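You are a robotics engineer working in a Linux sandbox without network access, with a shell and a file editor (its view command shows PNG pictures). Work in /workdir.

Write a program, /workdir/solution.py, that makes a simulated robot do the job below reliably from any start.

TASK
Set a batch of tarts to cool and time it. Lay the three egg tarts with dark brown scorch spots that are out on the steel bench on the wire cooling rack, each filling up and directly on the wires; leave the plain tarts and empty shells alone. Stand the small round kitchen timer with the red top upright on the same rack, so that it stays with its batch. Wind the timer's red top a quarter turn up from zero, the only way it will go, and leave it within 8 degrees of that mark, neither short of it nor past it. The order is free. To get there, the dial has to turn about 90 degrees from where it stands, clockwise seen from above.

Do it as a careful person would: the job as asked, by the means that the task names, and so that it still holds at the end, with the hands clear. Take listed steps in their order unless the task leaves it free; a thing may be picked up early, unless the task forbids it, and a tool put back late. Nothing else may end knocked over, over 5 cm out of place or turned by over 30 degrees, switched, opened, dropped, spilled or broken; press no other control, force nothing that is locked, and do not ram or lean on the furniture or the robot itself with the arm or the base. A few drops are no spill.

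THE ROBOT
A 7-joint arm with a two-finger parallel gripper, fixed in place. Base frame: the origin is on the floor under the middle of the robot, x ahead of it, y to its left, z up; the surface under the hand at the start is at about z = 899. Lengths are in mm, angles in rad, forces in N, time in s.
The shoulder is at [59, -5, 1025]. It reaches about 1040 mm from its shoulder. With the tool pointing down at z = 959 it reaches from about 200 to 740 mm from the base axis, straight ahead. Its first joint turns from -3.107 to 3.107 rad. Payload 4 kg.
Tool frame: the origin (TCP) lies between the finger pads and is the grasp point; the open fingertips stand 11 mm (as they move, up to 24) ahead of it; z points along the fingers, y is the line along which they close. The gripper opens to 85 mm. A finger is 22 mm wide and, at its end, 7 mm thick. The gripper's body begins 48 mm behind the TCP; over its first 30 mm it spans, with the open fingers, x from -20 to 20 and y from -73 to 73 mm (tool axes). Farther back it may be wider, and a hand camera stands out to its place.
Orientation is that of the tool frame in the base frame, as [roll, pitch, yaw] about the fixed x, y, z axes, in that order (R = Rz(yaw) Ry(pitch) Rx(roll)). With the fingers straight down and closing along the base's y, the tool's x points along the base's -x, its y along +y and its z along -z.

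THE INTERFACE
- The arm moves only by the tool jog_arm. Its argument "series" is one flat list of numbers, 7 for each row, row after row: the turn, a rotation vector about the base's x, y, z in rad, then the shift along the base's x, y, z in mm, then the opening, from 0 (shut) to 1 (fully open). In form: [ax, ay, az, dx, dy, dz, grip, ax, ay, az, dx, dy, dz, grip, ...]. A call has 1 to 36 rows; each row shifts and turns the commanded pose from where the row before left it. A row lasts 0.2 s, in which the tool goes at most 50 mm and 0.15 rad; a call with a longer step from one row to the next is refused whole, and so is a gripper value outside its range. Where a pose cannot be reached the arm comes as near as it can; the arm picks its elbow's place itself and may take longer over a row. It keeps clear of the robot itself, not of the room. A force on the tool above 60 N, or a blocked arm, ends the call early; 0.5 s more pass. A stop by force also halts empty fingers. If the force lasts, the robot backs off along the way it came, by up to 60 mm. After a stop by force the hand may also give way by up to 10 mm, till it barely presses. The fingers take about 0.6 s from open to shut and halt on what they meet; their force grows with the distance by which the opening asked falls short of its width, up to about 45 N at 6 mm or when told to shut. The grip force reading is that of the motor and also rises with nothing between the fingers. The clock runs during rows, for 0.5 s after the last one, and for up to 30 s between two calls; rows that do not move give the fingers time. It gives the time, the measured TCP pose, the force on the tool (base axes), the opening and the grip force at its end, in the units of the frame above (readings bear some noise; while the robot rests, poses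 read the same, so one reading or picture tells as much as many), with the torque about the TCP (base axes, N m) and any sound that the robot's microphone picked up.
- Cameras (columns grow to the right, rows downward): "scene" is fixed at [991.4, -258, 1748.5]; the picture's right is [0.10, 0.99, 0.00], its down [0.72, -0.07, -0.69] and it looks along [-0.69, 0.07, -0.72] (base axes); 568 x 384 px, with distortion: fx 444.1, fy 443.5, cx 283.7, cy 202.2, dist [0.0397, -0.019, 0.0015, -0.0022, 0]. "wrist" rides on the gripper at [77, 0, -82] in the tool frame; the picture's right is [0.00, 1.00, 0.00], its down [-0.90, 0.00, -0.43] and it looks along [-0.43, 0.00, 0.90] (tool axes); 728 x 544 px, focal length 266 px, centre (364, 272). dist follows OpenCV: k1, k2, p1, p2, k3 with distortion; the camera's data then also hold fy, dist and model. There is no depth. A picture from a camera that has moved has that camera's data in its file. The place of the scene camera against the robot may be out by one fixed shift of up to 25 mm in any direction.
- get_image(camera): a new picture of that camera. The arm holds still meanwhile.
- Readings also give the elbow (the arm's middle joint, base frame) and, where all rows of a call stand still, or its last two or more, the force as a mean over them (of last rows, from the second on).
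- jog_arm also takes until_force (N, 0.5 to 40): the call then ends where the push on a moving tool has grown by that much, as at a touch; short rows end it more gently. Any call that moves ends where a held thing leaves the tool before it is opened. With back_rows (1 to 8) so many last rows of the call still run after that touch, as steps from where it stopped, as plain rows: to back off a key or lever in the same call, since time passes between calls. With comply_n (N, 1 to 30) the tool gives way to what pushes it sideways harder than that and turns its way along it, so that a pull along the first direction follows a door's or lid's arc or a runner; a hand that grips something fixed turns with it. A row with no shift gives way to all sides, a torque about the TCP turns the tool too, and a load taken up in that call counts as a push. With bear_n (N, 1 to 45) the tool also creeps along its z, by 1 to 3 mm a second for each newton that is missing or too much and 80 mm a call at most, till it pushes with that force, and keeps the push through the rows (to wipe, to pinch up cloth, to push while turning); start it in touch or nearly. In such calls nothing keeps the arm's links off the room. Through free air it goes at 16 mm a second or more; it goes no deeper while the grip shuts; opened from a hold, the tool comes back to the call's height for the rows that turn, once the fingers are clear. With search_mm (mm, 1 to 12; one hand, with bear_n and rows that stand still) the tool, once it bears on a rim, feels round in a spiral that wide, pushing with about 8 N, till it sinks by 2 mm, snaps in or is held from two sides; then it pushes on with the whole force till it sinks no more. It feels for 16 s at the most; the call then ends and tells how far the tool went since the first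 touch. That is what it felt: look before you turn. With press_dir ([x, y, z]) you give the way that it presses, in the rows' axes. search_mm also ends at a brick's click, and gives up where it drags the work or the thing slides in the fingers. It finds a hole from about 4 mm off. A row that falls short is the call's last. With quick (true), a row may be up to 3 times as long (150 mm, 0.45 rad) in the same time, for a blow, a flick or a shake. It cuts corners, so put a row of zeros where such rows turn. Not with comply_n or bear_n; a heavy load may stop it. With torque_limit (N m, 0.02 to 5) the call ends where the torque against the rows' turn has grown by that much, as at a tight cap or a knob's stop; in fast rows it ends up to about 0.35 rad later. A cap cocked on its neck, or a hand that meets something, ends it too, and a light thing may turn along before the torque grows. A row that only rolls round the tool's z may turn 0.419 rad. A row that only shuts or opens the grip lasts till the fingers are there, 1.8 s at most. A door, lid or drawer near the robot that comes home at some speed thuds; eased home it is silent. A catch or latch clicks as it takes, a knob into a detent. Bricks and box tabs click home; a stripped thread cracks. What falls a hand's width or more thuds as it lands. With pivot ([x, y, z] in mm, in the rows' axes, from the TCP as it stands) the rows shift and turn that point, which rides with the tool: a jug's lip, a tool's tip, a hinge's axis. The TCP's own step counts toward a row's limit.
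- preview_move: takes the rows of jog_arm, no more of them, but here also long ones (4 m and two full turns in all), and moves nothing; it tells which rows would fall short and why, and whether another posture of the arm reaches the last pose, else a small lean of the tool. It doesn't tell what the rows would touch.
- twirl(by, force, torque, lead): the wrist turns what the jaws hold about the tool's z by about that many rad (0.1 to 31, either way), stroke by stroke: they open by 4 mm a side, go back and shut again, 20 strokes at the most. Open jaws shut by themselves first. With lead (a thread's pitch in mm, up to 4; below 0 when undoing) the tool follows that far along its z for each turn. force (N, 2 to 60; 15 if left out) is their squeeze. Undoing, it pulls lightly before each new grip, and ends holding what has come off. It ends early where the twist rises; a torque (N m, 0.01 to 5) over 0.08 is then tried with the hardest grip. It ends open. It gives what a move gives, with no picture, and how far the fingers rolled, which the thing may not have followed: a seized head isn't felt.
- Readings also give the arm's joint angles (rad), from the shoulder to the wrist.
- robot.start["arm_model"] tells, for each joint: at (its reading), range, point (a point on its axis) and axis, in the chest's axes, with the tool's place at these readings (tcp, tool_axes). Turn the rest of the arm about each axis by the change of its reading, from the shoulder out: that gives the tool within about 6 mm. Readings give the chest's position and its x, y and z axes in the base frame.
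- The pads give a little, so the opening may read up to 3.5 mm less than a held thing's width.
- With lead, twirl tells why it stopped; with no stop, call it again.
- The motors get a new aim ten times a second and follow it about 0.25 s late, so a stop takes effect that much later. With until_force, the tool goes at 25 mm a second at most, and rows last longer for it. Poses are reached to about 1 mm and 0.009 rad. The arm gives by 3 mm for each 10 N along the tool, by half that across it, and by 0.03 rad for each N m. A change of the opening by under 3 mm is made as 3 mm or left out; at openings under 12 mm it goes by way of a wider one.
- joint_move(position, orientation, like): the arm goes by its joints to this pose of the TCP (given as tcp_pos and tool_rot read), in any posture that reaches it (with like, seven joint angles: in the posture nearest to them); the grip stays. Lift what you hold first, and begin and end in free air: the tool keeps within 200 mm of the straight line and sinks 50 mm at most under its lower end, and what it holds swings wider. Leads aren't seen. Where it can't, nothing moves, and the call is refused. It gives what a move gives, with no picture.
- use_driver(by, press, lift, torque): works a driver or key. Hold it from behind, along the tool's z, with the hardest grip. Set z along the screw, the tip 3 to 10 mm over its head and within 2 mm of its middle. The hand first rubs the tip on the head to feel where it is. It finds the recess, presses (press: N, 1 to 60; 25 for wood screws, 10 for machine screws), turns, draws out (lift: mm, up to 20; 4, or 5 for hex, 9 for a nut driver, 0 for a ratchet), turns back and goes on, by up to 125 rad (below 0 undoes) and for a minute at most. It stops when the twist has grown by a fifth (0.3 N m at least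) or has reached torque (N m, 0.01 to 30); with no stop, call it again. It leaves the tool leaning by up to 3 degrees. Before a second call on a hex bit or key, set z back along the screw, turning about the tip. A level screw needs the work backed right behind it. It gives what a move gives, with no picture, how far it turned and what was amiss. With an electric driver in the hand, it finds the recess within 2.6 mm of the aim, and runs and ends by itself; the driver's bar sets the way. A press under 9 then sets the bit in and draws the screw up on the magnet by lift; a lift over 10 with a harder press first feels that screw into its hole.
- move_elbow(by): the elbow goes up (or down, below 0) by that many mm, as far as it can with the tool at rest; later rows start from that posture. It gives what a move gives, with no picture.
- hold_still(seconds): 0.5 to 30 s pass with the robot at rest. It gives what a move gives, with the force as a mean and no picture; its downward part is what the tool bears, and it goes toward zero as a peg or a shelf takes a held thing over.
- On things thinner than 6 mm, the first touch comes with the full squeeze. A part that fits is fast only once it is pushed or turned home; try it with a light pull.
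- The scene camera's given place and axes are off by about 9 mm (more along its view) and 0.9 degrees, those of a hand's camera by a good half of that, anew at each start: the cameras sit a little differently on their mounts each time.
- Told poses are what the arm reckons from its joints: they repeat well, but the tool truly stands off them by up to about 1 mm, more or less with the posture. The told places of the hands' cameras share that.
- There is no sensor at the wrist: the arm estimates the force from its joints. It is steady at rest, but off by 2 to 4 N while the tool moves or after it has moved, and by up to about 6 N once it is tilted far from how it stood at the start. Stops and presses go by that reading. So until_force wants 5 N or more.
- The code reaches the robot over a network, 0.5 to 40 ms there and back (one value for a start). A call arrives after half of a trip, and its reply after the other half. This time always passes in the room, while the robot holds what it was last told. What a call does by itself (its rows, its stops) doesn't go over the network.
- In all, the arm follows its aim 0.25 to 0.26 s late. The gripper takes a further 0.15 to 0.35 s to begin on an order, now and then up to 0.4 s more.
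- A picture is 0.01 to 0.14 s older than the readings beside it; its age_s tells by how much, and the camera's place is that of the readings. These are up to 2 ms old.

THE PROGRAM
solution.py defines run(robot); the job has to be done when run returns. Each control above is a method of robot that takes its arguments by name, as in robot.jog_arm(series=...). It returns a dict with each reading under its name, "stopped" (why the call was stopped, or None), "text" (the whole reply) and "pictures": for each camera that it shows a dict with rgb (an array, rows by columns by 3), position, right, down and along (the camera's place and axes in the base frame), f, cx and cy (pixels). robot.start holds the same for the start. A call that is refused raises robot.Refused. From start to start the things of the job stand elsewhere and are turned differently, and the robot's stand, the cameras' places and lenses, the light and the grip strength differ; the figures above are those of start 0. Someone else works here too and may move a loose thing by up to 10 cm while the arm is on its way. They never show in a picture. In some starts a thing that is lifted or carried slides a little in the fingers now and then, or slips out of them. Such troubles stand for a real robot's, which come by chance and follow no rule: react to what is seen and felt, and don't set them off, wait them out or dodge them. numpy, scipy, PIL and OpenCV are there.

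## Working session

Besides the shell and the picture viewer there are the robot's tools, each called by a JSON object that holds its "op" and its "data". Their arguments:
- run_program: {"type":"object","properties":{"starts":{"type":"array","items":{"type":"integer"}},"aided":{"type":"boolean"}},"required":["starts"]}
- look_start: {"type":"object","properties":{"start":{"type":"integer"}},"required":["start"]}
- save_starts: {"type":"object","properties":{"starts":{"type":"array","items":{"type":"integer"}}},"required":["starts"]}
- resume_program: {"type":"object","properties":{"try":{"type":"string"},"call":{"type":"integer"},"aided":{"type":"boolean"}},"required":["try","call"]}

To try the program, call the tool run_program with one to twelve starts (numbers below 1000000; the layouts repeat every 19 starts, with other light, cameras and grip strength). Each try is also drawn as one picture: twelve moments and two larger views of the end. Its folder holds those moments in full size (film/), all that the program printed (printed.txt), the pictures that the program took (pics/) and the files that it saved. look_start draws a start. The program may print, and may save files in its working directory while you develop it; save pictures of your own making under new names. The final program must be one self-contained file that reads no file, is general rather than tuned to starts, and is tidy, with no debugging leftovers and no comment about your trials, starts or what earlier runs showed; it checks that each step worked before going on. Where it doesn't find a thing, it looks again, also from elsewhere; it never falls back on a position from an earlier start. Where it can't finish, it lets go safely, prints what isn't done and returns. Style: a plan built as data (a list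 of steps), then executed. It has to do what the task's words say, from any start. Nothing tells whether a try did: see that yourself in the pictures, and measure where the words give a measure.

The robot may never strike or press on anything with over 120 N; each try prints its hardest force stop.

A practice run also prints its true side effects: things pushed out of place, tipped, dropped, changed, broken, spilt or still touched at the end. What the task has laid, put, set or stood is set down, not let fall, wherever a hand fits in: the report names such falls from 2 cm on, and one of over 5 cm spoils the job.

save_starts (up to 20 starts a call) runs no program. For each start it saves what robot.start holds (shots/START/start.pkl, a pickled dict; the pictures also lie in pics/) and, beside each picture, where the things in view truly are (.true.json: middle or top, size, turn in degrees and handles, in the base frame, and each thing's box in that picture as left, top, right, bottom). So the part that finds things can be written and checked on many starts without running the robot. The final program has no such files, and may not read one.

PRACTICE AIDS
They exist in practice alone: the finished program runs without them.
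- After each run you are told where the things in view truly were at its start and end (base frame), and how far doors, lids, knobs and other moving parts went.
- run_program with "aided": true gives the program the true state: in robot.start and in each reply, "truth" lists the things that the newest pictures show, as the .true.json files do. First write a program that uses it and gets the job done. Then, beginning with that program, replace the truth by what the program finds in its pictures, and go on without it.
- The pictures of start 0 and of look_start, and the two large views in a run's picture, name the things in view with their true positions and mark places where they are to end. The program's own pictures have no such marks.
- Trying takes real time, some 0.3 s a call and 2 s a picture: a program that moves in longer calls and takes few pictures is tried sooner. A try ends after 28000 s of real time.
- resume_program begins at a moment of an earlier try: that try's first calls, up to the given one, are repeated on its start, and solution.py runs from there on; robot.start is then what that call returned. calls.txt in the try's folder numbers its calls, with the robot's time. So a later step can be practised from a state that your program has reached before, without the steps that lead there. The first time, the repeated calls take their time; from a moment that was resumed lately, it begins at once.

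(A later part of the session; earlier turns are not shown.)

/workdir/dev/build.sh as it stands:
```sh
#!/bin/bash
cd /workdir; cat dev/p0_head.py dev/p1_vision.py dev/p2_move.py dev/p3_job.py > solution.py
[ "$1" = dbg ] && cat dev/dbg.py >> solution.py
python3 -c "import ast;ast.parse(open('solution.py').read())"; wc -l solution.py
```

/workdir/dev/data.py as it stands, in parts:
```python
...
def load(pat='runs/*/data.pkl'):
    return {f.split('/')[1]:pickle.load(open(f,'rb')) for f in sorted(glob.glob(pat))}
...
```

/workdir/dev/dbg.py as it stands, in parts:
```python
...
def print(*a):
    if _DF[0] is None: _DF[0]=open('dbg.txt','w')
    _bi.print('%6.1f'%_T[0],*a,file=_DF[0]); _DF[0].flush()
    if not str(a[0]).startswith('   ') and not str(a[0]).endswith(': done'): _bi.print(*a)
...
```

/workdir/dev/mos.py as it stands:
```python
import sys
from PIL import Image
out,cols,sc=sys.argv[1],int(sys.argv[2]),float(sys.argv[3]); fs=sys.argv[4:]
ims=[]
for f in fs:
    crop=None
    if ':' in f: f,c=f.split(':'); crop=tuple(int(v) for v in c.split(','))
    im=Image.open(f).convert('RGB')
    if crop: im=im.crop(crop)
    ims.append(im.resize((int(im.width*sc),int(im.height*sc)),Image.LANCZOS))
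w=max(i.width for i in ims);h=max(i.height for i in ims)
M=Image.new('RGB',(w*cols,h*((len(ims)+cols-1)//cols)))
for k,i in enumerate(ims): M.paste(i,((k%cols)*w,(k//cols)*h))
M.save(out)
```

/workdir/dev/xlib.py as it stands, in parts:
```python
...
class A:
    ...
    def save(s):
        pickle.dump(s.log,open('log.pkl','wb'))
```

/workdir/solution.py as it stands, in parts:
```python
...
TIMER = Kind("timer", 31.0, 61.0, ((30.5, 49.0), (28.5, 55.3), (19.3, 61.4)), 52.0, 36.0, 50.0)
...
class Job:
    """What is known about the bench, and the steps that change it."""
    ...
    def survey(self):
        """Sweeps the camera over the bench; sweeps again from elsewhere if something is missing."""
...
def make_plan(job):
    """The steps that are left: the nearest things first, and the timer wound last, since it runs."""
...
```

{"op": "run_program", "data": {"starts": [781318,323761,929349,452127,865435,926996,817595,665691,41808,585494]}}

```text
start 781318: the program ran to its end; ended at 274 s after 174 calls; force stops 0; side effects: cooling rack was pushed out of place; picture: runs/041_start781318/film.png
truly, at the start (base frame, mm): portuguese egg tart middle [16.0, -590.0, 914.0], turned -137.0 degrees; cooling rack top [338.0, -349.0, 917.0], turned -131.0 degrees; portuguese egg tart middle [194.0, -639.0, 914.0], turned -14.0 degrees; portuguese egg tart middle [650.0, 78.0, 914.0], turned -155.0 degrees; kitchen timer middle [615.0, -98.0, 916.0], turned -155.0 degrees; dial middle [615.0, -98.0, 946.0], turned to 0.0 degrees (shut 0.0, open 355.0); cooling rack middle [338.0, -349.0, 908.0], turned -131.0 degrees
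truly, at the end (base frame, mm): portuguese egg tart middle [94.0, -489.0, 932.0], turned -77.0 degrees; cooling rack top [166.0, -487.0, 917.0], turned -144.0 degrees; portuguese egg tart middle [103.0, -602.0, 932.0], turned -49.0 degrees; portuguese egg tart middle [296.0, -461.0, 932.0], turned 153.0 degrees; kitchen timer middle [202.0, -531.0, 934.0], turned 161.0 degrees; dial middle [202.0, -531.0, 964.0], turned to 88.9 degrees (shut 0.0, open 355.0); cooling rack middle [166.0, -487.0, 908.0], turned -144.0 degrees; tongs middle [267.0, -705.0, 914.0], turned -131.0 degrees; kitchen scale tare button middle [429.0, -646.0, 918.0], slid to -0.0 (shut 0.0, open 2.0); pastry brush middle [507.0, -466.0, 906.0], turned -131.0 degrees
truly, parts that move: dial turns from 0 (shut) to 355 (open) degrees: 0 at the start, 0 to 90.6 on the way, 88.9 at the end; mini oven temperature dial turns from 0 (shut) to 270 (open) degrees: 0 at the start, 0 to 0 on the way, 0 at the end; mini oven timer dial turns from 0 (shut) to 270 (open) degrees: 0 at the start, 0 to 0 on the way, 0 at the end; kitchen scale tare button slides from 0 (shut) to 2 (open) mm: -0 at the start, -0 to -0 on the way, -0 at the end; stationery drawer slides from 0 (shut) to 350 (open) mm: 0 at the start, 0 to 0 on the way, 0 at the end; pastry tool drawer slides from 0 (shut) to 350 (open) mm: 0 at the start, 0 to 0 on the way, 0 at the end; mini oven door turns from 0 (shut) to 88 (open) degrees: -0 at the start, -0 to -0 on the way, -0 at the end
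find the rack, the tarts and the timer: done
put a tart on the rack: done
put a timer on the rack: the rack has moved
put a timer on the rack: the timer is not between the fingers
put a timer on the rack: done
put a tart on the rack: done
put a tart on the rack: done
wind the timer: done
check the rack with the hand clear: done
Done; the dial reads 88 degrees.

start 323761: the program ran to its end; ended at 215 s after 129 calls; force stops 0; side effects: none; picture: runs/041_start323761/film.png
truly, at the start (base frame, mm): portuguese egg tart middle [412.0, -519.0, 911.0], turned 147.0 degrees; cooling rack top [454.0, 79.0, 914.0], turned 104.0 degrees; portuguese egg tart middle [400.0, -314.0, 911.0], turned -21.0 degrees; portuguese egg tart middle [409.0, 458.0, 911.0], turned 147.0 degrees; kitchen timer middle [582.0, 523.0, 913.0], turned 2.0 degrees; dial middle [582.0, 523.0, 944.0], turned to 0.0 degrees (shut 0.0, open 355.0); cooling rack middle [454.0, 79.0, 905.0], turned 104.0 degrees; tongs middle [643.0, -321.0, 911.0], turned -89.0 degrees
truly, at the end (base frame, mm): portuguese egg tart middle [426.0, 7.0, 929.0], turned 147.0 degrees; cooling rack top [454.0, 79.0, 914.0], turned 104.0 degrees; portuguese egg tart middle [536.0, -23.0, 929.0], turned -25.0 degrees; portuguese egg tart middle [479.0, 206.0, 929.0], turned 172.0 degrees; kitchen timer middle [508.0, 92.0, 931.0], turned -33.0 degrees; dial middle [508.0, 92.0, 962.0], turned to 89.3 degrees (shut 0.0, open 355.0); cooling rack middle [454.0, 79.0, 905.0], turned 104.0 degrees; pastry brush middle [663.0, 18.0, 903.0], turned -89.0 degrees; fork-crimped curry puff middle [734.0, 259.0, 928.0], turned -89.0 degrees; egg wash bowl middle [777.0, 63.0, 919.0], turned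 -89.0 degrees; floured pastry board middle [734.0, 257.0, 907.0], turned -89.0 degrees; mini oven temperature dial middle [688.0, 443.0, 1088.0], turned to 0.0 degrees (shut 0.0, open 270.0)
truly, parts that move: dial turns from 0 (shut) to 355 (open) degrees: 0 at the start, 0 to 91 on the way, 89.3 at the end; mini oven temperature dial turns from 0 (shut) to 270 (open) degrees: 0 at the start, 0 to 0 on the way, 0 at the end; mini oven timer dial turns from 0 (shut) to 270 (open) degrees: 0 at the start, 0 to 0 on the way, 0 at the end; kitchen scale tare button slides from 0 (shut) to 2 (open) mm: -0 at the start, -0 to -0 on the way, -0 at the end; pastry tool drawer slides from 0 (shut) to 350 (open) mm: 0 at the start, 0 to 0 on the way, 0 at the end; mini oven door turns from 0 (shut) to 88 (open) degrees: -0 at the start, -0 to -0 on the way, -0 at the end
find the rack, the tarts and the timer: done
put a tart on the rack: done
put a tart on the rack: done
put a timer on the rack: done
put a tart on the rack: done
wind the timer: done
check the rack with the hand clear: done
Done; the dial reads 89 degrees.

start 929349: the program ran to its end; ended at 196 s after 121 calls; force stops 0; side effects: none; picture: runs/041_start929349/film.png
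truly, at the start (base frame, mm): portuguese egg tart middle [32.0, -584.0, 921.0], turned 81.0 degrees; cooling rack top [316.0, -412.0, 924.0], turned -133.0 degrees; portuguese egg tart middle [1.0, -720.0, 921.0], turned -128.0 degrees; portuguese egg tart middle [595.0, -294.0, 921.0], turned 112.0 degrees; kitchen timer middle [756.0, -91.0, 923.0], turned 6.0 degrees; dial middle [756.0, -91.0, 953.0], turned to 0.0 degrees (shut 0.0, open 355.0)
truly, at the end (base frame, mm): portuguese egg tart middle [276.0, -537.0, 939.0], turned 55.0 degrees; cooling rack top [316.0, -412.0, 924.0], turned -133.0 degrees; portuguese egg tart middle [241.0, -428.0, 939.0], turned -152.0 degrees; portuguese egg tart middle [438.0, -366.0, 939.0], turned 110.0 degrees; kitchen timer middle [355.0, -452.0, 941.0], turned -28.0 degrees; dial middle [355.0, -452.0, 971.0], turned to 88.2 degrees (shut 0.0, open 355.0); cooling rack middle [316.0, -412.0, 915.0], turned -133.0 degrees; pastry brush middle [481.0, -536.0, 913.0], turned -133.0 degrees; kitchen scale tare button middle [395.0, -713.0, 925.0], slid to -0.0 (shut 0.0, open 2.0); egg wash bowl middle [594.0, -584.0, 929.0], turned -133.0 degrees
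truly, parts that move: dial turns from 0 (shut) to 355 (open) degrees: 0 at the start, 0 to 89.1 on the way, 88.2 at the end; mini oven temperature dial turns from 0 (shut) to 270 (open) degrees: 0 at the start, 0 to 0 on the way, 0 at the end; mini oven timer dial turns from 0 (shut) to 270 (open) degrees: 0 at the start, 0 to 0 on the way, 0 at the end; kitchen scale tare button slides from 0 (shut) to 2 (open) mm: -0 at the start, -0 to -0 on the way, -0 at the end; pastry tool drawer slides from 0 (shut) to 350 (open) mm: 0 at the start, 0 to 0 on the way, 0 at the end; mini oven door turns from 0 (shut) to 88 (open) degrees: -0 at the start, -0 to -0 on the way, -0 at the end
find the rack, the tarts and the timer: done
put a tart on the rack: done
put a tart on the rack: done
put a tart on the rack: done
put a timer on the rack: done
wind the timer: done
check the rack with the hand clear: done
Done; the dial reads 88 degrees.

start 452127: the program ran to its end; ended at 249 s after 169 calls; force stops 0; side effects: none; picture: runs/041_start452127/film.png
truly, at the start (base frame, mm): portuguese egg tart middle [111.0, -629.0, 906.0], turned 94.0 degrees; cooling rack top [376.0, -283.0, 909.0], turned 29.0 degrees; portuguese egg tart middle [42.0, -536.0, 906.0], turned 164.0 degrees; portuguese egg tart middle [698.0, -10.0, 906.0], turned 169.0 degrees; kitchen timer middle [658.0, -117.0, 908.0], turned -29.0 degrees; dial middle [658.0, -117.0, 939.0], turned to 0.0 degrees (shut 0.0, open 355.0); cooling rack middle [376.0, -283.0, 900.0], turned 29.0 degrees; tongs middle [312.0, -688.0, 906.0], turned -134.0 degrees; kitchen scale tare button middle [478.0, -639.0, 910.0], slid to -0.0 (shut 0.0, open 2.0); pastry brush middle [566.0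, -463.0, 898.0], turned -134.0 degrees
truly, at the end (base frame, mm): portuguese egg tart middle [244.0, -319.0, 924.0], turned 80.0 degrees; cooling rack top [376.0, -283.0, 909.0], turned 29.0 degrees; portuguese egg tart middle [303.0, -387.0, 924.0], turned 7.0 degrees; portuguese egg tart middle [511.0, -270.0, 924.0], turned -162.0 degrees; kitchen timer middle [405.0, -327.0, 926.0], turned -34.0 degrees; dial middle [405.0, -327.0, 957.0], turned to 93.5 degrees (shut 0.0, open 355.0); cooling rack middle [376.0, -283.0, 900.0], turned 29.0 degrees; pastry brush middle [566.0, -463.0, 898.0], turned -134.0 degrees
truly, parts that move: dial turns from 0 (shut) to 355 (open) degrees: 0 at the start, 0 to 94.5 on the way, 93.5 at the end; kitchen scale tare button slides from 0 (shut) to 2 (open) mm: -0 at the start, -0 to -0 on the way, -0 at the end; mini oven timer dial turns from 0 (shut) to 270 (open) degrees: 0 at the start, 0 to 0 on the way, 0 at the end; mini oven door turns from 0 (shut) to 88 (open) degrees: -0 at the start, -0 to -0 on the way, -0 at the end
find the rack, the tarts and the timer: done
put a timer on the rack: done
put a tart on the rack: done
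put a tart on the rack: the tart is not between the fingers
put a tart on the rack: done
put a tart on the rack: done
wind the timer: done
check the rack with the hand clear: done
Done; the dial reads 94 degrees.

start 865435: the program ran to its end; ended at 206 s after 135 calls; force stops 0; side effects: none; picture: runs/041_start865435/film.png
truly, at the start (base frame, mm): portuguese egg tart middle [395.0, -588.0, 922.0], turned -134.0 degrees; cooling rack top [465.0, -103.0, 924.0], turned -98.0 degrees; portuguese egg tart middle [449.0, -381.0, 922.0], turned -65.0 degrees; portuguese egg tart middle [443.0, 313.0, 922.0], turned 73.0 degrees; kitchen timer middle [621.0, 201.0, 923.0], turned -24.0 degrees; dial middle [621.0, 201.0, 954.0], turned to 0.0 degrees (shut 0.0, open 355.0); cooling rack middle [465.0, -103.0, 915.0], turned -98.0 degrees; pastry tool drawer middle [543.0, 259.0, 764.0], slid to 0.0 (shut 0.0, open 350.0); mini oven timer dial middle [751.0, 391.0, 1000.0], turned to 0.0 degrees (shut 0.0, open 270.0); fork-crimped curry puff middle [779.0, 133.0, 939.0], turned -93.0 degrees; floured pastry board middle [779.0, 132.0, 917.0], turned -93.0 degrees
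truly, at the end (base frame, mm): portuguese egg tart middle [410.0, -164.0, 940.0], turned -141.0 degrees; cooling rack top [465.0, -103.0, 924.0], turned -98.0 degrees; portuguese egg tart middle [502.0, -234.0, 940.0], turned -93.0 degrees; portuguese egg tart middle [535.0, 2.0, 940.0], turned 93.0 degrees; kitchen timer middle [516.0, -116.0, 941.0], turned -56.0 degrees; dial middle [516.0, -116.0, 972.0], turned to 87.7 degrees (shut 0.0, open 355.0); cooling rack middle [465.0, -103.0, 915.0], turned -98.0 degrees; pastry brush middle [691.0, -101.0, 913.0], turned -93.0 degrees; kitchen scale tare button middle [739.0, -292.0, 925.0], slid to -0.0 (shut 0.0, open 2.0); egg wash bowl middle [808.0, -65.0, 929.0], turned -93.0 degrees
truly, parts that move: dial turns from 0 (shut) to 355 (open) degrees: 0 at the start, 0 to 89.3 on the way, 87.7 at the end; pastry tool drawer slides from 0 (shut) to 350 (open) mm: 0 at the start, 0 to 0 on the way, 0 at the end; mini oven timer dial turns from 0 (shut) to 270 (open) degrees: 0 at the start, 0 to 0 on the way, 0 at the end; kitchen scale tare button slides from 0 (shut) to 2 (open) mm: -0 at the start, -0 to -0 on the way, -0 at the end; stationery drawer slides from 0 (shut) to 350 (open) mm: 0 at the start, 0 to 0 on the way, 0 at the end
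find the rack, the tarts and the timer: done
put a tart on the rack: the tart has moved
put a tart on the rack: done
put a timer on the rack: done
put a tart on the rack: done
put a tart on the rack: done
wind the timer: done
check the rack with the hand clear: done
Done; the dial reads 88 degrees.

start 926996: the program ran to its end; ended at 196 s after 127 calls; force stops 0; side effects: none; picture: runs/041_start926996/film.png
truly, at the start (base frame, mm): portuguese egg tart middle [421.0, -319.0, 911.0], turned -13.0 degrees; cooling rack top [427.0, 28.0, 914.0], turned -108.0 degrees; portuguese egg tart middle [305.0, -409.0, 911.0], turned -73.0 degrees; portuguese egg tart middle [521.0, 412.0, 911.0], turned -146.0 degrees; kitchen timer middle [413.0, 413.0, 913.0], turned 99.0 degrees; dial middle [413.0, 413.0, 944.0], turned to 0.0 degrees (shut 0.0, open 355.0); cooling rack middle [427.0, 28.0, 905.0], turned -108.0 degrees; pastry brush middle [700.0, -27.0, 903.0], turned -97.0 degrees
truly, at the end (base frame, mm): portuguese egg tart middle [445.0, -104.0, 929.0], turned -22.0 degrees; cooling rack top [427.0, 28.0, 914.0], turned -108.0 degrees; portuguese egg tart middle [367.0, -20.0, 929.0], turned -69.0 degrees; portuguese egg tart middle [519.0, 121.0, 929.0], turned -110.0 degrees; kitchen timer middle [480.0, 10.0, 931.0], turned 104.0 degrees; dial middle [480.0, 10.0, 962.0], turned to 89.4 degrees (shut 0.0, open 355.0); cooling rack middle [427.0, 28.0, 905.0], turned -108.0 degrees; pastry brush middle [700.0, -27.0, 903.0], turned -97.0 degrees
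truly, parts that move: dial turns from 0 (shut) to 355 (open) degrees: 0 at the start, 0 to 90.4 on the way, 89.4 at the end; mini oven timer dial turns from 0 (shut) to 270 (open) degrees: 0 at the start, 0 to 0 on the way, 0 at the end; kitchen scale tare button slides from 0 (shut) to 2 (open) mm: -0 at the start, -0 to -0 on the way, -0 at the end; stationery drawer slides from 0 (shut) to 350 (open) mm: 0 at the start, 0 to 0 on the way, 0 at the end
find the rack, the tarts and the timer: done
put a tart on the rack: done
put a timer on the rack: done
put a tart on the rack: done
put a tart on the rack: done
wind the timer: done
check the rack with the hand clear: done
Done; the dial reads 89 degrees.

start 817595: the program ran to its end; ended at 269 s after 176 calls; force stops 0; side effects: cooling rack was pushed out of place; picture: runs/041_start817595/film.png
truly, at the start (base frame, mm): portuguese egg tart middle [12.0, -656.0, 919.0], turned -165.0 degrees; cooling rack top [267.0, -338.0, 922.0], turned -137.0 degrees; portuguese egg tart middle [163.0, -799.0, 919.0], turned 130.0 degrees; portuguese egg tart middle [562.0, 1.0, 919.0], turned 13.0 degrees; kitchen timer middle [573.0, -149.0, 921.0], turned -32.0 degrees; dial middle [573.0, -149.0, 951.0], turned to 0.0 degrees (shut 0.0, open 355.0); cooling rack middle [267.0, -338.0, 913.0], turned -137.0 degrees; tongs middle [160.0, -685.0, 919.0], turned -137.0 degrees; pastry brush middle [424.0, -472.0, 911.0], turned -137.0 degrees; kitchen scale tare button middle [328.0, -644.0, 923.0], slid to -0.0 (shut 0.0, open 2.0); stationery drawer middle [168.0, -532.0, 761.0], slid to 0.0 (shut 0.0, open 350.0)
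truly, at the end (base frame, mm): portuguese egg tart middle [-11.0, -539.0, 937.0], turned 134.0 degrees; cooling rack top [74.0, -435.0, 922.0], turned -156.0 degrees; portuguese egg tart middle [1.0, -426.0, 937.0], turned 106.0 degrees; portuguese egg tart middle [205.0, -440.0, 937.0], turned -16.0 degrees; kitchen timer middle [97.0, -489.0, 939.0], turned -83.0 degrees; dial middle [97.0, -489.0, 969.0], turned to 87.8 degrees (shut 0.0, open 355.0); cooling rack middle [74.0, -435.0, 913.0], turned -156.0 degrees; tongs middle [160.0, -685.0, 919.0], turned -137.0 degrees; kitchen scale tare button middle [328.0, -644.0, 923.0], slid to -0.0 (shut 0.0, open 2.0); pastry brush middle [424.0, -472.0, 911.0], turned -137.0 degrees
truly, parts that move: dial turns from 0 (shut) to 355 (open) degrees: 0 at the start, 0 to 89 on the way, 87.8 at the end; kitchen scale tare button slides from 0 (shut) to 2 (open) mm: -0 at the start, -0 to -0 on the way, -0 at the end; stationery drawer slides from 0 (shut) to 350 (open) mm: 0 at the start, 0 to 0 on the way, 0 at the end; mini oven temperature dial turns from 0 (shut) to 270 (open) degrees: 0 at the start, 0 to 0 on the way, 0 at the end; mini oven timer dial turns from 0 (shut) to 270 (open) degrees: 0 at the start, 0 to 0 on the way, 0 at the end; mini oven door turns from 0 (shut) to 88 (open) degrees: -0 at the start, -0 to -0 on the way, -0 at the end; four-tart box lid turns from 0 (shut) to 115 (open) degrees: 98 at the start, 98 to 98 on the way, 98 at the end
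find the rack, the tarts and the timer: done
put a timer on the rack: the timer is not between the fingers
put a timer on the rack: the rack has moved
put a timer on the rack: done
put a tart on the rack: done
put a tart on the rack: done
put a tart on the rack: done
wind the timer: done
check the rack with the hand clear: done
Done; the dial reads 87 degrees.

start 665691: the program ran to its end; ended at 203 s after 120 calls; force stops 0; side effects: none; picture: runs/041_start665691/film.png
truly, at the start (base frame, mm): portuguese egg tart middle [224.0, -648.0, 911.0], turned -70.0 degrees; cooling rack top [372.0, -365.0, 914.0], turned -129.0 degrees; portuguese egg tart middle [60.0, -703.0, 911.0], turned -73.0 degrees; portuguese egg tart middle [524.0, -86.0, 911.0], turned 58.0 degrees; kitchen timer middle [854.0, -114.0, 913.0], turned -172.0 degrees; dial middle [854.0, -114.0, 943.0], turned to 0.0 degrees (shut 0.0, open 355.0); cooling rack middle [372.0, -365.0, 905.0], turned -129.0 degrees; pastry brush middle [545.0, -477.0, 903.0], turned -129.0 degrees; fork-crimped curry puff middle [755.0, -340.0, 928.0], turned -129.0 degrees; egg wash bowl middle [661.0, -517.0, 919.0], turned -129.0 degrees; floured pastry board middle [754.0, -341.0, 907.0], turned -129.0 degrees
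truly, at the end (base frame, mm): portuguese egg tart middle [341.0, -489.0, 929.0], turned -91.0 degrees; cooling rack top [372.0, -365.0, 914.0], turned -129.0 degrees; portuguese egg tart middle [256.0, -442.0, 929.0], turned -84.0 degrees; portuguese egg tart middle [489.0, -305.0, 929.0], turned 63.0 degrees; kitchen timer middle [414.0, -397.0, 931.0], turned 160.0 degrees; dial middle [414.0, -397.0, 961.0], turned to 88.5 degrees (shut 0.0, open 355.0); cooling rack middle [372.0, -365.0, 905.0], turned -129.0 degrees; pastry brush middle [545.0, -477.0, 903.0], turned -129.0 degrees; kitchen scale tare button middle [473.0, -660.0, 915.0], slid to -0.0 (shut 0.0, open 2.0); egg wash bowl middle [661.0, -517.0, 919.0], turned -129.0 degrees
truly, parts that move: dial turns from 0 (shut) to 355 (open) degrees: 0 at the start, 0 to 90.2 on the way, 88.5 at the end; mini oven temperature dial turns from 0 (shut) to 270 (open) degrees: 0 at the start, 0 to 0 on the way, 0 at the end; mini oven timer dial turns from 0 (shut) to 270 (open) degrees: 0 at the start, 0 to 0 on the way, 0 at the end; kitchen scale tare button slides from 0 (shut) to 2 (open) mm: -0 at the start, -0 to -0 on the way, -0 at the end; mini oven door turns from 0 (shut) to 88 (open) degrees: -0 at the start, -0 to -0 on the way, -0 at the end
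find the rack, the tarts and the timer: done
put a tart on the rack: done
put a tart on the rack: done
put a tart on the rack: done
put a timer on the rack: done
wind the timer: done
check the rack with the hand clear: done
Done; the dial reads 88 degrees.

start 41808: the program ran to its end; ended at 688 s after 491 calls; force stops 0; side effects: cooling rack was pushed out of place; picture: runs/041_start41808/film.png
truly, at the start (base frame, mm): portuguese egg tart middle [152.0, -617.0, 914.0], turned -143.0 degrees; cooling rack top [342.0, -268.0, 917.0], turned -135.0 degrees; portuguese egg tart middle [20.0, -667.0, 914.0], turned -67.0 degrees; portuguese egg tart middle [651.0, -188.0, 914.0], turned 72.0 degrees; kitchen timer middle [544.0, 6.0, 916.0], turned 95.0 degrees; dial middle [544.0, 6.0, 946.0], turned to 0.0 degrees (shut 0.0, open 355.0); cooling rack middle [342.0, -268.0, 908.0], turned -135.0 degrees; tongs middle [212.0, -686.0, 914.0], turned -136.0 degrees; stationery drawer middle [215.0, -528.0, 756.0], slid to 0.0 (shut 0.0, open 350.0); pastry brush middle [475.0, -471.0, 906.0], turned -136.0 degrees
truly, at the end (base frame, mm): portuguese egg tart middle [96.0, -680.0, 914.0], turned -121.0 degrees; cooling rack top [188.0, -456.0, 917.0], turned -128.0 degrees; portuguese egg tart middle [20.0, -667.0, 914.0], turned -67.0 degrees; portuguese egg tart middle [304.0, -403.0, 932.0], turned 82.0 degrees; kitchen timer middle [231.0, -493.0, 934.0], turned 51.0 degrees; dial middle [231.0, -493.0, 964.0], turned to 86.7 degrees (shut 0.0, open 355.0); pastry brush middle [475.0, -471.0, 906.0], turned -136.0 degrees; fork-crimped curry puff middle [700.0, -361.0, 931.0], turned -136.0 degrees; floured pastry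 board middle [699.0, -362.0, 910.0], turned -136.0 degrees; cooling rack middle [188.0, -456.0, 908.0], turned -128.0 degrees; egg wash bowl middle [585.0, -525.0, 922.0], turned -136.0 degrees; mini oven temperature dial middle [848.0, -202.0, 1091.0], turned to 0.0 degrees (shut 0.0, open 270.0)
truly, parts that move: dial turns from 0 (shut) to 355 (open) degrees: 0 at the start, 0 to 91.4 on the way, 86.7 at the end; stationery drawer slides from 0 (shut) to 350 (open) mm: 0 at the start, 0 to 0 on the way, 0 at the end; mini oven temperature dial turns from 0 (shut) to 270 (open) degrees: 0 at the start, 0 to 0 on the way, 0 at the end; mini oven timer dial turns from 0 (shut) to 270 (open) degrees: 0 at the start, 0 to 0 on the way, 0 at the end; kitchen scale tare button slides from 0 (shut) to 2 (open) mm: -0 at the start, -0 to -0 on the way, -0 at the end; mini oven door turns from 0 (shut) to 88 (open) degrees: -0 at the start, -0 to -0 on the way, -0 at the end; pastry tool drawer slides from 0 (shut) to 350 (open) mm: 0 at the start, 0 to 0 on the way, 0 at the end
 as was asked; the commanded pose now lies on the row's line, as far along as the tool got
put a tart on the rack: stopped in row 3: the force on the tool changed by as much as was asked; the commanded pose now lies on the row's line, as far along as the tool got
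put a tart on the rack: stopped in row 3: the force on the tool changed by as much as was asked; the commanded pose now lies on the row's line, as far along as the tool got
put a tart on the rack: stopped in row 3: the force on the tool changed by as much as was asked; the commanded pose now lies on the row's line, as far along as the tool got
put a tart on the rack: stopped in row 3: the force on the tool changed by as much as was asked; the commanded pose now lies on the row's line, as far along as the tool got
put a tart on the rack: stopped in row 3: the force on the tool changed by as much as was asked; the commanded pose now lies on the row's line, as far along as the tool got
wind the timer: done
check the rack with the hand clear: done
put a tart on the rack: stopped in row 3: the force on the tool changed by as much as was asked; the commanded pose now lies on the row's line, as far along as the tool got
put a tart on the rack: stopped in row 3: the force on the tool changed by as much as was asked; the commanded pose now lies on the row's line, as far along as the tool got
put a tart on the rack: stopped in row 3: the force on the tool changed by as much as was asked; the commanded pose now lies on the row's line, as far along as the tool got
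put a tart on the rack: stopped in row 3: the force on the tool changed by as much as was asked; the commanded pose now lies on the row's line, as far along as the tool got
put a tart on the rack: stopped in row 3: the force on the tool changed by as much as was asked; the commanded pose now lies on the row's line, as far along as the tool got
put a tart on the rack: stopped in row 3: the force on the tool changed by as much as was asked; the commanded pose now lies on the row's line, as far along as the tool got
put a tart on the rack: stopped in row 3: the force on the tool changed by as much as was asked; the commanded pose now lies on the row's line, as far along as the tool got
put a tart on the rack: stopped in row 3: the force on the tool changed by as much as was asked; the commanded pose now lies on the row's line, as far along as the tool got
wind the timer: done
check the rack with the hand clear: done
NOT DONE: 2 tart(s) not on the rack

start 585494: the program ran to its end; ended at 212 s after 125 calls; force stops 0; side effects: none; picture: runs/041_start585494/film.png
truly, at the start (base frame, mm): portuguese egg tart middle [10.0, -538.0, 908.0], turned -116.0 degrees; cooling rack top [280.0, -281.0, 911.0], turned -129.0 degrees; portuguese egg tart middle [67.0, -633.0, 908.0], turned 61.0 degrees; portuguese egg tart middle [545.0, 59.0, 908.0], turned 31.0 degrees; kitchen timer middle [566.0, -137.0, 910.0], turned -121.0 degrees; dial middle [566.0, -137.0, 941.0], turned to 0.0 degrees (shut 0.0, open 355.0); cooling rack middle [280.0, -281.0, 902.0], turned -129.0 degrees; tongs middle [222.0, -640.0, 908.0], turned -129.0 degrees
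truly, at the end (base frame, mm): portuguese egg tart middle [253.0, -409.0, 926.0], turned -143.0 degrees; cooling rack top [280.0, -281.0, 911.0], turned -129.0 degrees; portuguese egg tart middle [208.0, -302.0, 926.0], turned 37.0 degrees; portuguese egg tart middle [400.0, -224.0, 926.0], turned 37.0 degrees; kitchen timer middle [325.0, -317.0, 928.0], turned 179.0 degrees; dial middle [325.0, -317.0, 959.0], turned to 88.0 degrees (shut 0.0, open 355.0); cooling rack middle [280.0, -281.0, 902.0], turned -129.0 degrees; pastry brush middle [454.0, -392.0, 900.0], turned -129.0 degrees; egg wash bowl middle [570.0, -430.0, 916.0], turned -129.0 degrees
truly, parts that move: dial turns from 0 (shut) to 355 (open) degrees: 0 at the start, 0 to 89.8 on the way, 88 at the end; mini oven temperature dial turns from 0 (shut) to 270 (open) degrees: 0 at the start, 0 to 0 on the way, 0 at the end; mini oven timer dial turns from 0 (shut) to 270 (open) degrees: 0 at the start, 0 to 0 on the way, 0 at the end; kitchen scale tare button slides from 0 (shut) to 2 (open) mm: -0 at the start, -0 to -0 on the way, -0 at the end; pastry tool drawer slides from 0 (shut) to 350 (open) mm: 0 at the start, 0 to 0 on the way, 0 at the end; stationery drawer slides from 0 (shut) to 350 (open) mm: 0 at the start, 0 to 0 on the way, 0 at the end; mini oven door turns from 0 (shut) to 88 (open) degrees: -0 at the start, -0 to -0 on the way, -0 at the end
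find the rack, the tarts and the timer: done
put a timer on the rack: done
put a tart on the rack: done
put a tart on the rack: done
put a tart on the rack: done
wind the timer: done
check the rack with the hand clear: done
Done; the dial reads 88 degrees.
```

```bash
cd /workdir && ls runs/041_start781318; sed -n 44,66p runs/041_start781318/calls.txt | cut -c1-150; for r in 781318 817595 41808; do ls runs/041_start$r/pics/*wrist.png | sed -n 8,18p | xargs -n1 basename | cut -c1-3 | tr '\n' ' '; echo; done; A=($(ls runs/041_start781318/pics/*wrist.png | sed -n 14,16p)); B=($(ls runs/041_start817595/pics/*wrist.png | sed -n 9,11p)); C=($(ls runs/041_start41808/pics/*wrist.png | sed -n 9,11p)); python3 dev/mos.py /tmp/m.png 3 0.5 ${A[@]} ${B[@]} ${C[@]}
```

```text
calls.txt
film
film.png
pics
printed.txt
solution.py
44 73.1 s jog_arm
45 73.1 s get_image
46 74.3 s jog_arm
47 76.8 s jog_arm
48 76.8 s get_image
49 78.0 s jog_arm
50 78.7 s jog_arm
51 79.4 s jog_arm
52 81.9 s jog_arm
53 83.8 s jog_arm
54 88.3 s jog_arm
55 88.3 s get_image
56 92.7 s jog_arm
57 93.8 s jog_arm
58 95.0 s jog_arm
59 96.1 s jog_arm
60 96.8 s jog_arm
61 98.5 s jog_arm
62 99.2 s jog_arm
63 99.9 s jog_arm
64 103.8 s jog_arm
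65 103.8 s get_image
66 107.5 s jog_arm
020 023 027 029 033 042 050 053 055 059 068 
020 022 026 038 041 043 047 055 066 070 072 
020 022 026 034 043 046 048 052 061 073 076 
```

View /tmp/m.png

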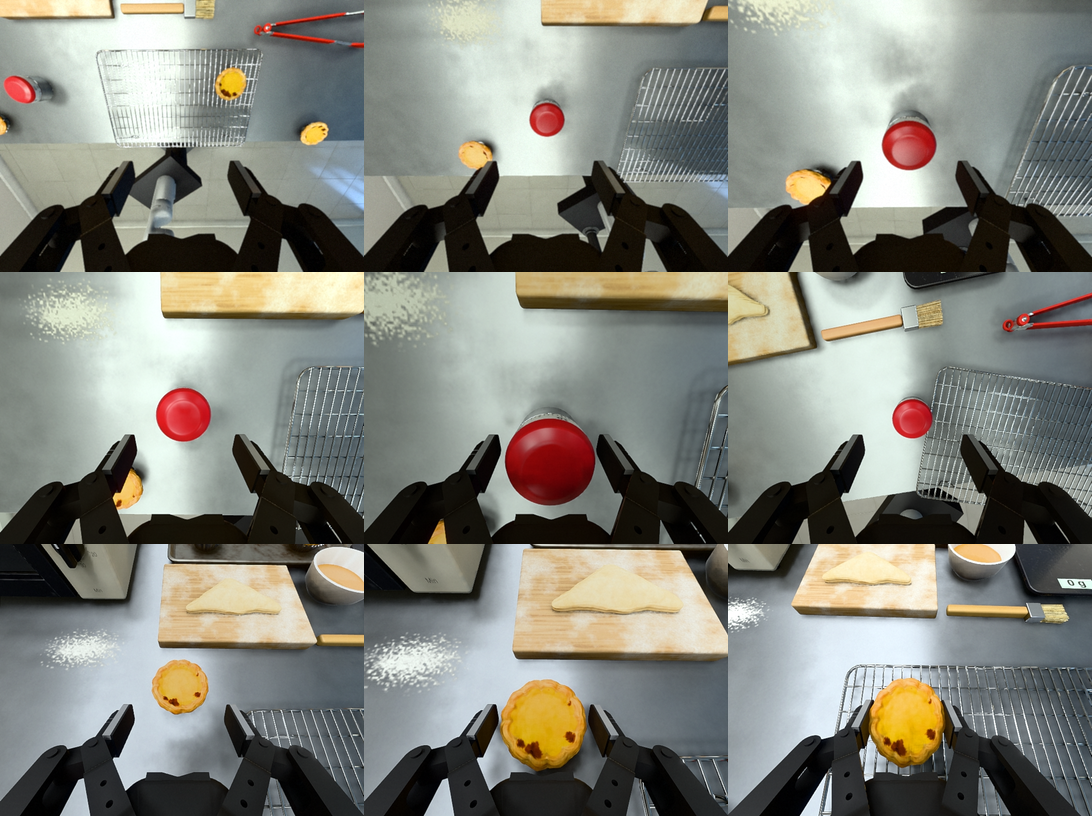

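```bash
cd /workdir && R=runs/041_start; python3 dev/mos.py /tmp/m.png 3 0.5 ${R}781318/pics/059_wrist.png ${R}817595/pics/047_wrist.png ${R}41808/pics/052_wrist.png ${R}781318/pics/068_wrist.png ${R}817595/pics/055_wrist.png ${R}41808/pics/061_wrist.png; for f in 781318/pics/059 781318/pics/068 817595/pics/047 817595/pics/055 41808/pics/052 41808/pics/061; do python3 -c "
import json;j=json.load(open('$R${f}_wrist.json'));print([round(x) for x in j['position']],[round(x,2) for x in j['along']])"; done
```

```text
[672, -149, 1017] [-0.32, 0.28, -0.9]
[420, -445, 1055] [-0.27, 0.34, -0.9]
[352, -432, 1022] [-0.3, 0.31, -0.9]
[342, -442, 1043] [-0.23, 0.36, -0.9]
[597, -51, 1017] [-0.29, 0.31, -0.9]
[428, -362, 1055] [-0.31, 0.3, -0.9]
```

View /tmp/m.png

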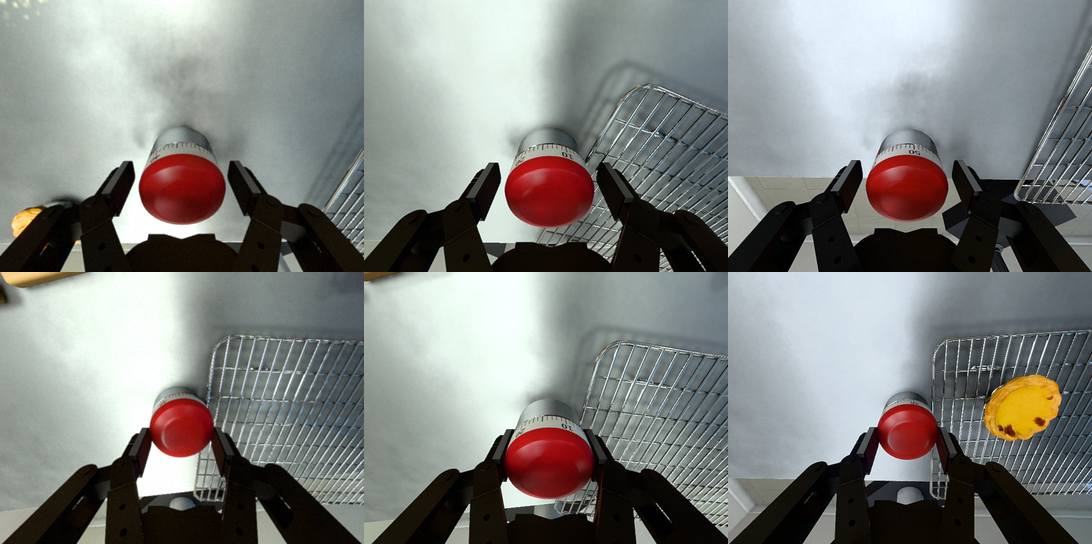

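```bash
cd /workdir && dev/build.sh dbg; cat >> solution.py <<'E'

def _run(robot):
    job=Job(robot); job.survey()
    for step in make_plan(job):
        try: step.action(*step.arguments)
        except Trouble as t: print(t)
        if step.arguments[0] is TIMER: break
E
```

```text
1233 solution.py
```

{"op": "run_program", "data": {"starts": [781318,817595,41808], "aided": true}}

```text
start 781318: the program ran to its end; ended at 91 s after 56 calls; force stops 0; side effects: none; picture: runs/042_start781318/film.png
truly, at the start (base frame, mm): portuguese egg tart middle [16.0, -590.0, 914.0], turned -137.0 degrees; cooling rack top [338.0, -349.0, 917.0], turned -131.0 degrees; portuguese egg tart middle [194.0, -639.0, 914.0], turned -14.0 degrees; portuguese egg tart middle [650.0, 78.0, 914.0], turned -155.0 degrees; kitchen timer middle [615.0, -98.0, 916.0], turned -155.0 degrees; dial middle [615.0, -98.0, 946.0], turned to 0.0 degrees (shut 0.0, open 355.0); cooling rack middle [338.0, -349.0, 908.0], turned -131.0 degrees
truly, at the end (base frame, mm): portuguese egg tart middle [16.0, -590.0, 914.0], turned -137.0 degrees; cooling rack top [338.0, -349.0, 917.0], turned -131.0 degrees; portuguese egg tart middle [298.0, -475.0, 932.0], turned -33.0 degrees; portuguese egg tart middle [650.0, 78.0, 914.0], turned -155.0 degrees; kitchen timer middle [373.0, -385.0, 934.0], turned -165.0 degrees; dial middle [373.0, -385.0, 964.0], turned to 0.0 degrees (shut 0.0, open 355.0); cooling rack middle [338.0, -349.0, 908.0], turned -131.0 degrees; pastry brush middle [507.0, -466.0, 906.0], turned -131.0 degrees; kitchen scale tare button middle [429.0, -646.0, 918.0], slid to -0.0 (shut 0.0, open 2.0); egg wash bowl middle [622.0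, -509.0, 922.0], turned -131.0 degrees
truly, parts that move: dial turns from 0 (shut) to 355 (open) degrees: 0 at the start, 0 to 0 on the way, 0 at the end; mini oven temperature dial turns from 0 (shut) to 270 (open) degrees: 0 at the start, 0 to 0 on the way, 0 at the end; mini oven timer dial turns from 0 (shut) to 270 (open) degrees: 0 at the start, 0 to 0 on the way, 0 at the end; kitchen scale tare button slides from 0 (shut) to 2 (open) mm: -0 at the start, -0 to -0 on the way, -0 at the end; stationery drawer slides from 0 (shut) to 350 (open) mm: 0 at the start, 0 to 0 on the way, 0 at the end
J |q3| 1.12 |q5| 0.97 q6 0.63..1.92 |q7| 1.88 q4 1.90

start 817595: the program ran to its end; ended at 62 s after 35 calls; force stops 0; side effects: none; picture: runs/042_start817595/film.png
truly, at the start (base frame, mm): portuguese egg tart middle [12.0, -656.0, 919.0], turned -165.0 degrees; cooling rack top [267.0, -338.0, 922.0], turned -137.0 degrees; portuguese egg tart middle [163.0, -799.0, 919.0], turned 130.0 degrees; portuguese egg tart middle [562.0, 1.0, 919.0], turned 13.0 degrees; kitchen timer middle [573.0, -149.0, 921.0], turned -32.0 degrees; dial middle [573.0, -149.0, 951.0], turned to 0.0 degrees (shut 0.0, open 355.0); cooling rack middle [267.0, -338.0, 913.0], turned -137.0 degrees; tongs middle [160.0, -685.0, 919.0], turned -137.0 degrees; pastry brush middle [424.0, -472.0, 911.0], turned -137.0 degrees; kitchen scale tare button middle [328.0, -644.0, 923.0], slid to -0.0 (shut 0.0, open 2.0); stationery drawer middle [168.0, -532.0, 761.0], slid to 0.0 (shut 0.0, open 350.0)
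truly, at the end (base frame, mm): portuguese egg tart middle [12.0, -656.0, 919.0], turned -165.0 degrees; cooling rack top [267.0, -338.0, 922.0], turned -137.0 degrees; portuguese egg tart middle [163.0, -799.0, 919.0], turned 130.0 degrees; portuguese egg tart middle [562.0, 1.0, 919.0], turned 13.0 degrees; kitchen timer middle [302.0, -377.0, 939.0], turned -44.0 degrees; dial middle [302.0, -377.0, 969.0], turned to 0.2 degrees (shut 0.0, open 355.0); cooling rack middle [267.0, -338.0, 913.0], turned -137.0 degrees; pastry brush middle [424.0, -472.0, 911.0], turned -137.0 degrees; kitchen scale tare button middle [328.0, -644.0, 923.0], slid to -0.0 (shut 0.0, open 2.0); egg wash bowl middle [534.0, -527.0, 927.0], turned -137.0 degrees
truly, parts that move: dial turns from 0 (shut) to 355 (open) degrees: 0 at the start, 0 to 0.2 on the way, 0.2 at the end; kitchen scale tare button slides from 0 (shut) to 2 (open) mm: -0 at the start, -0 to -0 on the way, -0 at the end; stationery drawer slides from 0 (shut) to 350 (open) mm: 0 at the start, 0 to 0 on the way, 0 at the end; mini oven temperature dial turns from 0 (shut) to 270 (open) degrees: 0 at the start, 0 to 0 on the way, 0 at the end; mini oven timer dial turns from 0 (shut) to 270 (open) degrees: 0 at the start, 0 to 0 on the way, 0 at the end; mini oven door turns from 0 (shut) to 88 (open) degrees: -0 at the start, -0 to -0 on the way, -0 at the end
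J |q3| 0.79 |q5| 0.45 q6 0.76..1.91 |q7| 1.87 q4 1.92

start 41808: the program ran to its end; ended at 91 s after 55 calls; force stops 0; side effects: none; picture: runs/042_start41808/film.png
truly, at the start (base frame, mm): portuguese egg tart middle [152.0, -617.0, 914.0], turned -143.0 degrees; cooling rack top [342.0, -268.0, 917.0], turned -135.0 degrees; portuguese egg tart middle [20.0, -667.0, 914.0], turned -67.0 degrees; portuguese egg tart middle [651.0, -188.0, 914.0], turned 72.0 degrees; kitchen timer middle [544.0, 6.0, 916.0], turned 95.0 degrees; dial middle [544.0, 6.0, 946.0], turned to 0.0 degrees (shut 0.0, open 355.0); cooling rack middle [342.0, -268.0, 908.0], turned -135.0 degrees; tongs middle [212.0, -686.0, 914.0], turned -136.0 degrees; stationery drawer middle [215.0, -528.0, 756.0], slid to 0.0 (shut 0.0, open 350.0); pastry brush middle [475.0, -471.0, 906.0], turned -136.0 degrees
truly, at the end (base frame, mm): portuguese egg tart middle [152.0, -617.0, 914.0], turned -143.0 degrees; cooling rack top [342.0, -268.0, 917.0], turned -135.0 degrees; portuguese egg tart middle [20.0, -667.0, 914.0], turned -67.0 degrees; portuguese egg tart middle [462.0, -228.0, 932.0], turned 74.0 degrees; kitchen timer middle [374.0, -307.0, 934.0], turned 97.0 degrees; dial middle [374.0, -307.0, 964.0], turned to 0.4 degrees (shut 0.0, open 355.0); cooling rack middle [342.0, -268.0, 908.0], turned -135.0 degrees; pastry brush middle [475.0, -471.0, 906.0], turned -136.0 degrees; egg wash bowl middle [585.0, -525.0, 922.0], turned -136.0 degrees; fork-crimped curry puff middle [700.0, -361.0, 931.0], turned -136.0 degrees
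truly, parts that move: dial turns from 0 (shut) to 355 (open) degrees: 0 at the start, 0 to 0.4 on the way, 0.4 at the end; stationery drawer slides from 0 (shut) to 350 (open) mm: 0 at the start, 0 to 0 on the way, 0 at the end; mini oven temperature dial turns from 0 (shut) to 270 (open) degrees: 0 at the start, 0 to 0 on the way, 0 at the end; mini oven timer dial turns from 0 (shut) to 270 (open) degrees: 0 at the start, 0 to 0 on the way, 0 at the end; kitchen scale tare button slides from 0 (shut) to 2 (open) mm: -0 at the start, -0 to -0 on the way, -0 at the end; mini oven door turns from 0 (shut) to 88 (open) degrees: -0 at the start, -0 to -0 on the way, -0 at the end
J |q3| 0.97 |q5| 2.29 q6 0.25..1.92 |q7| 2.69 q4 2.40
```

```bash
cd /workdir && cat > solution.py <<'E'
def run(robot):
    s=robot.start
    print({k:s[k] for k in ('t','tcp_pos','contact_force','finger_gap','grasp_force','stopped')})
    r=robot.get_image(camera='wrist')
    from PIL import Image
    Image.fromarray(r['pictures']['wrist']['rgb']).save('now.png')
E
sed -n 20,36p runs/041_start817595/calls.txt | tr '\n' ';'; echo; sed -n 40,54p runs/041_start41808/calls.txt | tr '\n' ';'
```

```text
20 40.8 s jog_arm;21 40.8 s get_image;22 42.0 s jog_arm;23 42.7 s jog_arm;24 43.4 s jog_arm;25 46.0 s jog_arm;26 48.1 s jog_arm;27 52.5 s jog_arm;28 54.5 s jog_arm;29 55.2 s jog_arm;30 56.7 s jog_arm;31 56.8 s get_image;32 58.3 s jog_arm;33 58.3 s get_image;34 60.0 s jog_arm;35 60.0 s get_image;36 61.2 s jog_arm;
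40 70.0 s jog_arm;41 72.5 s jog_arm;42 72.6 s get_image;43 73.8 s jog_arm;44 74.5 s jog_arm;45 75.3 s jog_arm;46 77.8 s jog_arm;47 79.9 s jog_arm;48 84.7 s jog_arm;49 84.7 s get_image;50 89.3 s jog_arm;51 90.4 s jog_arm;52 91.6 s jog_arm;53 92.7 s jog_arm;54 93.5 s jog_arm;
```

{"op": "resume_program", "data": {"try": "041_start781318", "call": 53}}

```text
start 781318: the program ran to its end; ended at 84 s after 1 calls; force stops 0; side effects: timer is still touched; timer/top is still touched; picture: runs/043_start781318/film.png
truly, at the start (base frame, mm): portuguese egg tart middle [16.0, -590.0, 914.0], turned -137.0 degrees; cooling rack top [338.0, -349.0, 917.0], turned -131.0 degrees; portuguese egg tart middle [194.0, -639.0, 914.0], turned -14.0 degrees; portuguese egg tart middle [650.0, 78.0, 914.0], turned -155.0 degrees; kitchen timer middle [615.0, -98.0, 916.0], turned -155.0 degrees; dial middle [615.0, -98.0, 946.0], turned to 0.0 degrees (shut 0.0, open 355.0); cooling rack middle [338.0, -349.0, 908.0], turned -131.0 degrees
truly, at the end (base frame, mm): portuguese egg tart middle [16.0, -590.0, 914.0], turned -137.0 degrees; cooling rack top [338.0, -349.0, 917.0], turned -131.0 degrees; portuguese egg tart middle [298.0, -476.0, 932.0], turned -37.0 degrees; portuguese egg tart middle [650.0, 78.0, 914.0], turned -155.0 degrees; kitchen timer middle [615.0, -98.0, 954.0], turned -155.0 degrees; dial middle [615.0, -98.0, 985.0], turned to 0.0 degrees (shut 0.0, open 355.0); mini oven timer dial middle [858.0, -167.0, 992.0], turned to 0.0 degrees (shut 0.0, open 270.0); fork-crimped curry puff middle [721.0, -335.0, 931.0], turned -131.0 degrees; floured pastry board middle [720.0, -335.0, 910.0], turned -131.0 degrees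; mini oven temperature dial middle [858.0, -167.0, 1091.0], turned to 0.0 degrees (shut 0.0, open 270.0); cooling rack middle [338.0, -349.0, 908.0], turned -131.0 degrees; pastry brush middle [507.0, -466.0, 906.0], turned -131.0 degrees; egg wash bowl middle [622.0, -509.0, 922.0], turned -131.0 degrees
truly, parts that move: dial turns from 0 (shut) to 355 (open) degrees: 0 at the start, 0 to 0 on the way, 0 at the end; mini oven temperature dial turns from 0 (shut) to 270 (open) degrees: 0 at the start, 0 to 0 on the way, 0 at the end; mini oven timer dial turns from 0 (shut) to 270 (open) degrees: 0 at the start, 0 to 0 on the way, 0 at the end; kitchen scale tare button slides from 0 (shut) to 2 (open) mm: -0 at the start, -0 to -0 on the way, -0 at the end; stationery drawer slides from 0 (shut) to 350 (open) mm: 0 at the start, 0 to 0 on the way, 0 at the end; pastry tool drawer slides from 0 (shut) to 350 (open) mm: 0 at the start, 0 to 0 on the way, 0 at the end; mini oven door turns from 0 (shut) to 88 (open) degrees: -0 at the start, -0 to -0 on the way, -0 at the end
{'t': 83.8, 'tcp_pos': [614.0, -96.8, 972.9], 'contact_force': [0.7, -0.9, -2.6], 'finger_gap': 61.6, 'grasp_force': 38.6, 'stopped': None}
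```

{"op": "resume_program", "data": {"try": "041_start781318", "call": 54}}

```text
start 781318: the program ran to its end; ended at 88 s after 1 calls; force stops 0; side effects: timer is still touched; timer/top is still touched; picture: runs/044_start781318/film.png
truly, at the start (base frame, mm): portuguese egg tart middle [16.0, -590.0, 914.0], turned -137.0 degrees; cooling rack top [338.0, -349.0, 917.0], turned -131.0 degrees; portuguese egg tart middle [194.0, -639.0, 914.0], turned -14.0 degrees; portuguese egg tart middle [650.0, 78.0, 914.0], turned -155.0 degrees; kitchen timer middle [615.0, -98.0, 916.0], turned -155.0 degrees; dial middle [615.0, -98.0, 946.0], turned to 0.0 degrees (shut 0.0, open 355.0); cooling rack middle [338.0, -349.0, 908.0], turned -131.0 degrees
truly, at the end (base frame, mm): portuguese egg tart middle [16.0, -590.0, 914.0], turned -137.0 degrees; portuguese egg tart middle [298.0, -476.0, 932.0], turned -37.0 degrees; portuguese egg tart middle [650.0, 78.0, 914.0], turned -155.0 degrees; kitchen timer middle [374.0, -384.0, 953.0], turned -165.0 degrees; dial middle [374.0, -384.0, 984.0], turned to 0.1 degrees (shut 0.0, open 355.0); cooling rack middle [338.0, -349.0, 908.0], turned -131.0 degrees; pastry brush middle [507.0, -466.0, 906.0], turned -131.0 degrees; kitchen scale tare button middle [429.0, -646.0, 918.0], slid to -0.0 (shut 0.0, open 2.0); egg wash bowl middle [622.0, -509.0, 922.0], turned -131.0 degrees; kitchen scale middle [530.0, -661.0, 908.0], turned -131.0 degrees; tongs middle [267.0, -705.0, 914.0], turned -131.0 degrees; fork-crimped curry puff middle [721.0, -335.0, 931.0], turned -131.0 degrees; floured pastry board middle [720.0, -335.0, 910.0], turned -131.0 degrees
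truly, parts that move: dial turns from 0 (shut) to 355 (open) degrees: 0 at the start, 0 to 0.1 on the way, 0.1 at the end; mini oven timer dial turns from 0 (shut) to 270 (open) degrees: 0 at the start, 0 to 0 on the way, 0 at the end; mini oven temperature dial turns from 0 (shut) to 270 (open) degrees: 0 at the start, 0 to 0 on the way, 0 at the end; kitchen scale tare button slides from 0 (shut) to 2 (open) mm: -0 at the start, -0 to -0 on the way, -0 at the end
{'t': 88.3, 'tcp_pos': [373.1, -382.9, 971.8], 'contact_force': [1.9, 1.5, -2.4], 'finger_gap': 61.6, 'grasp_force': 38.6, 'stopped': None}
```

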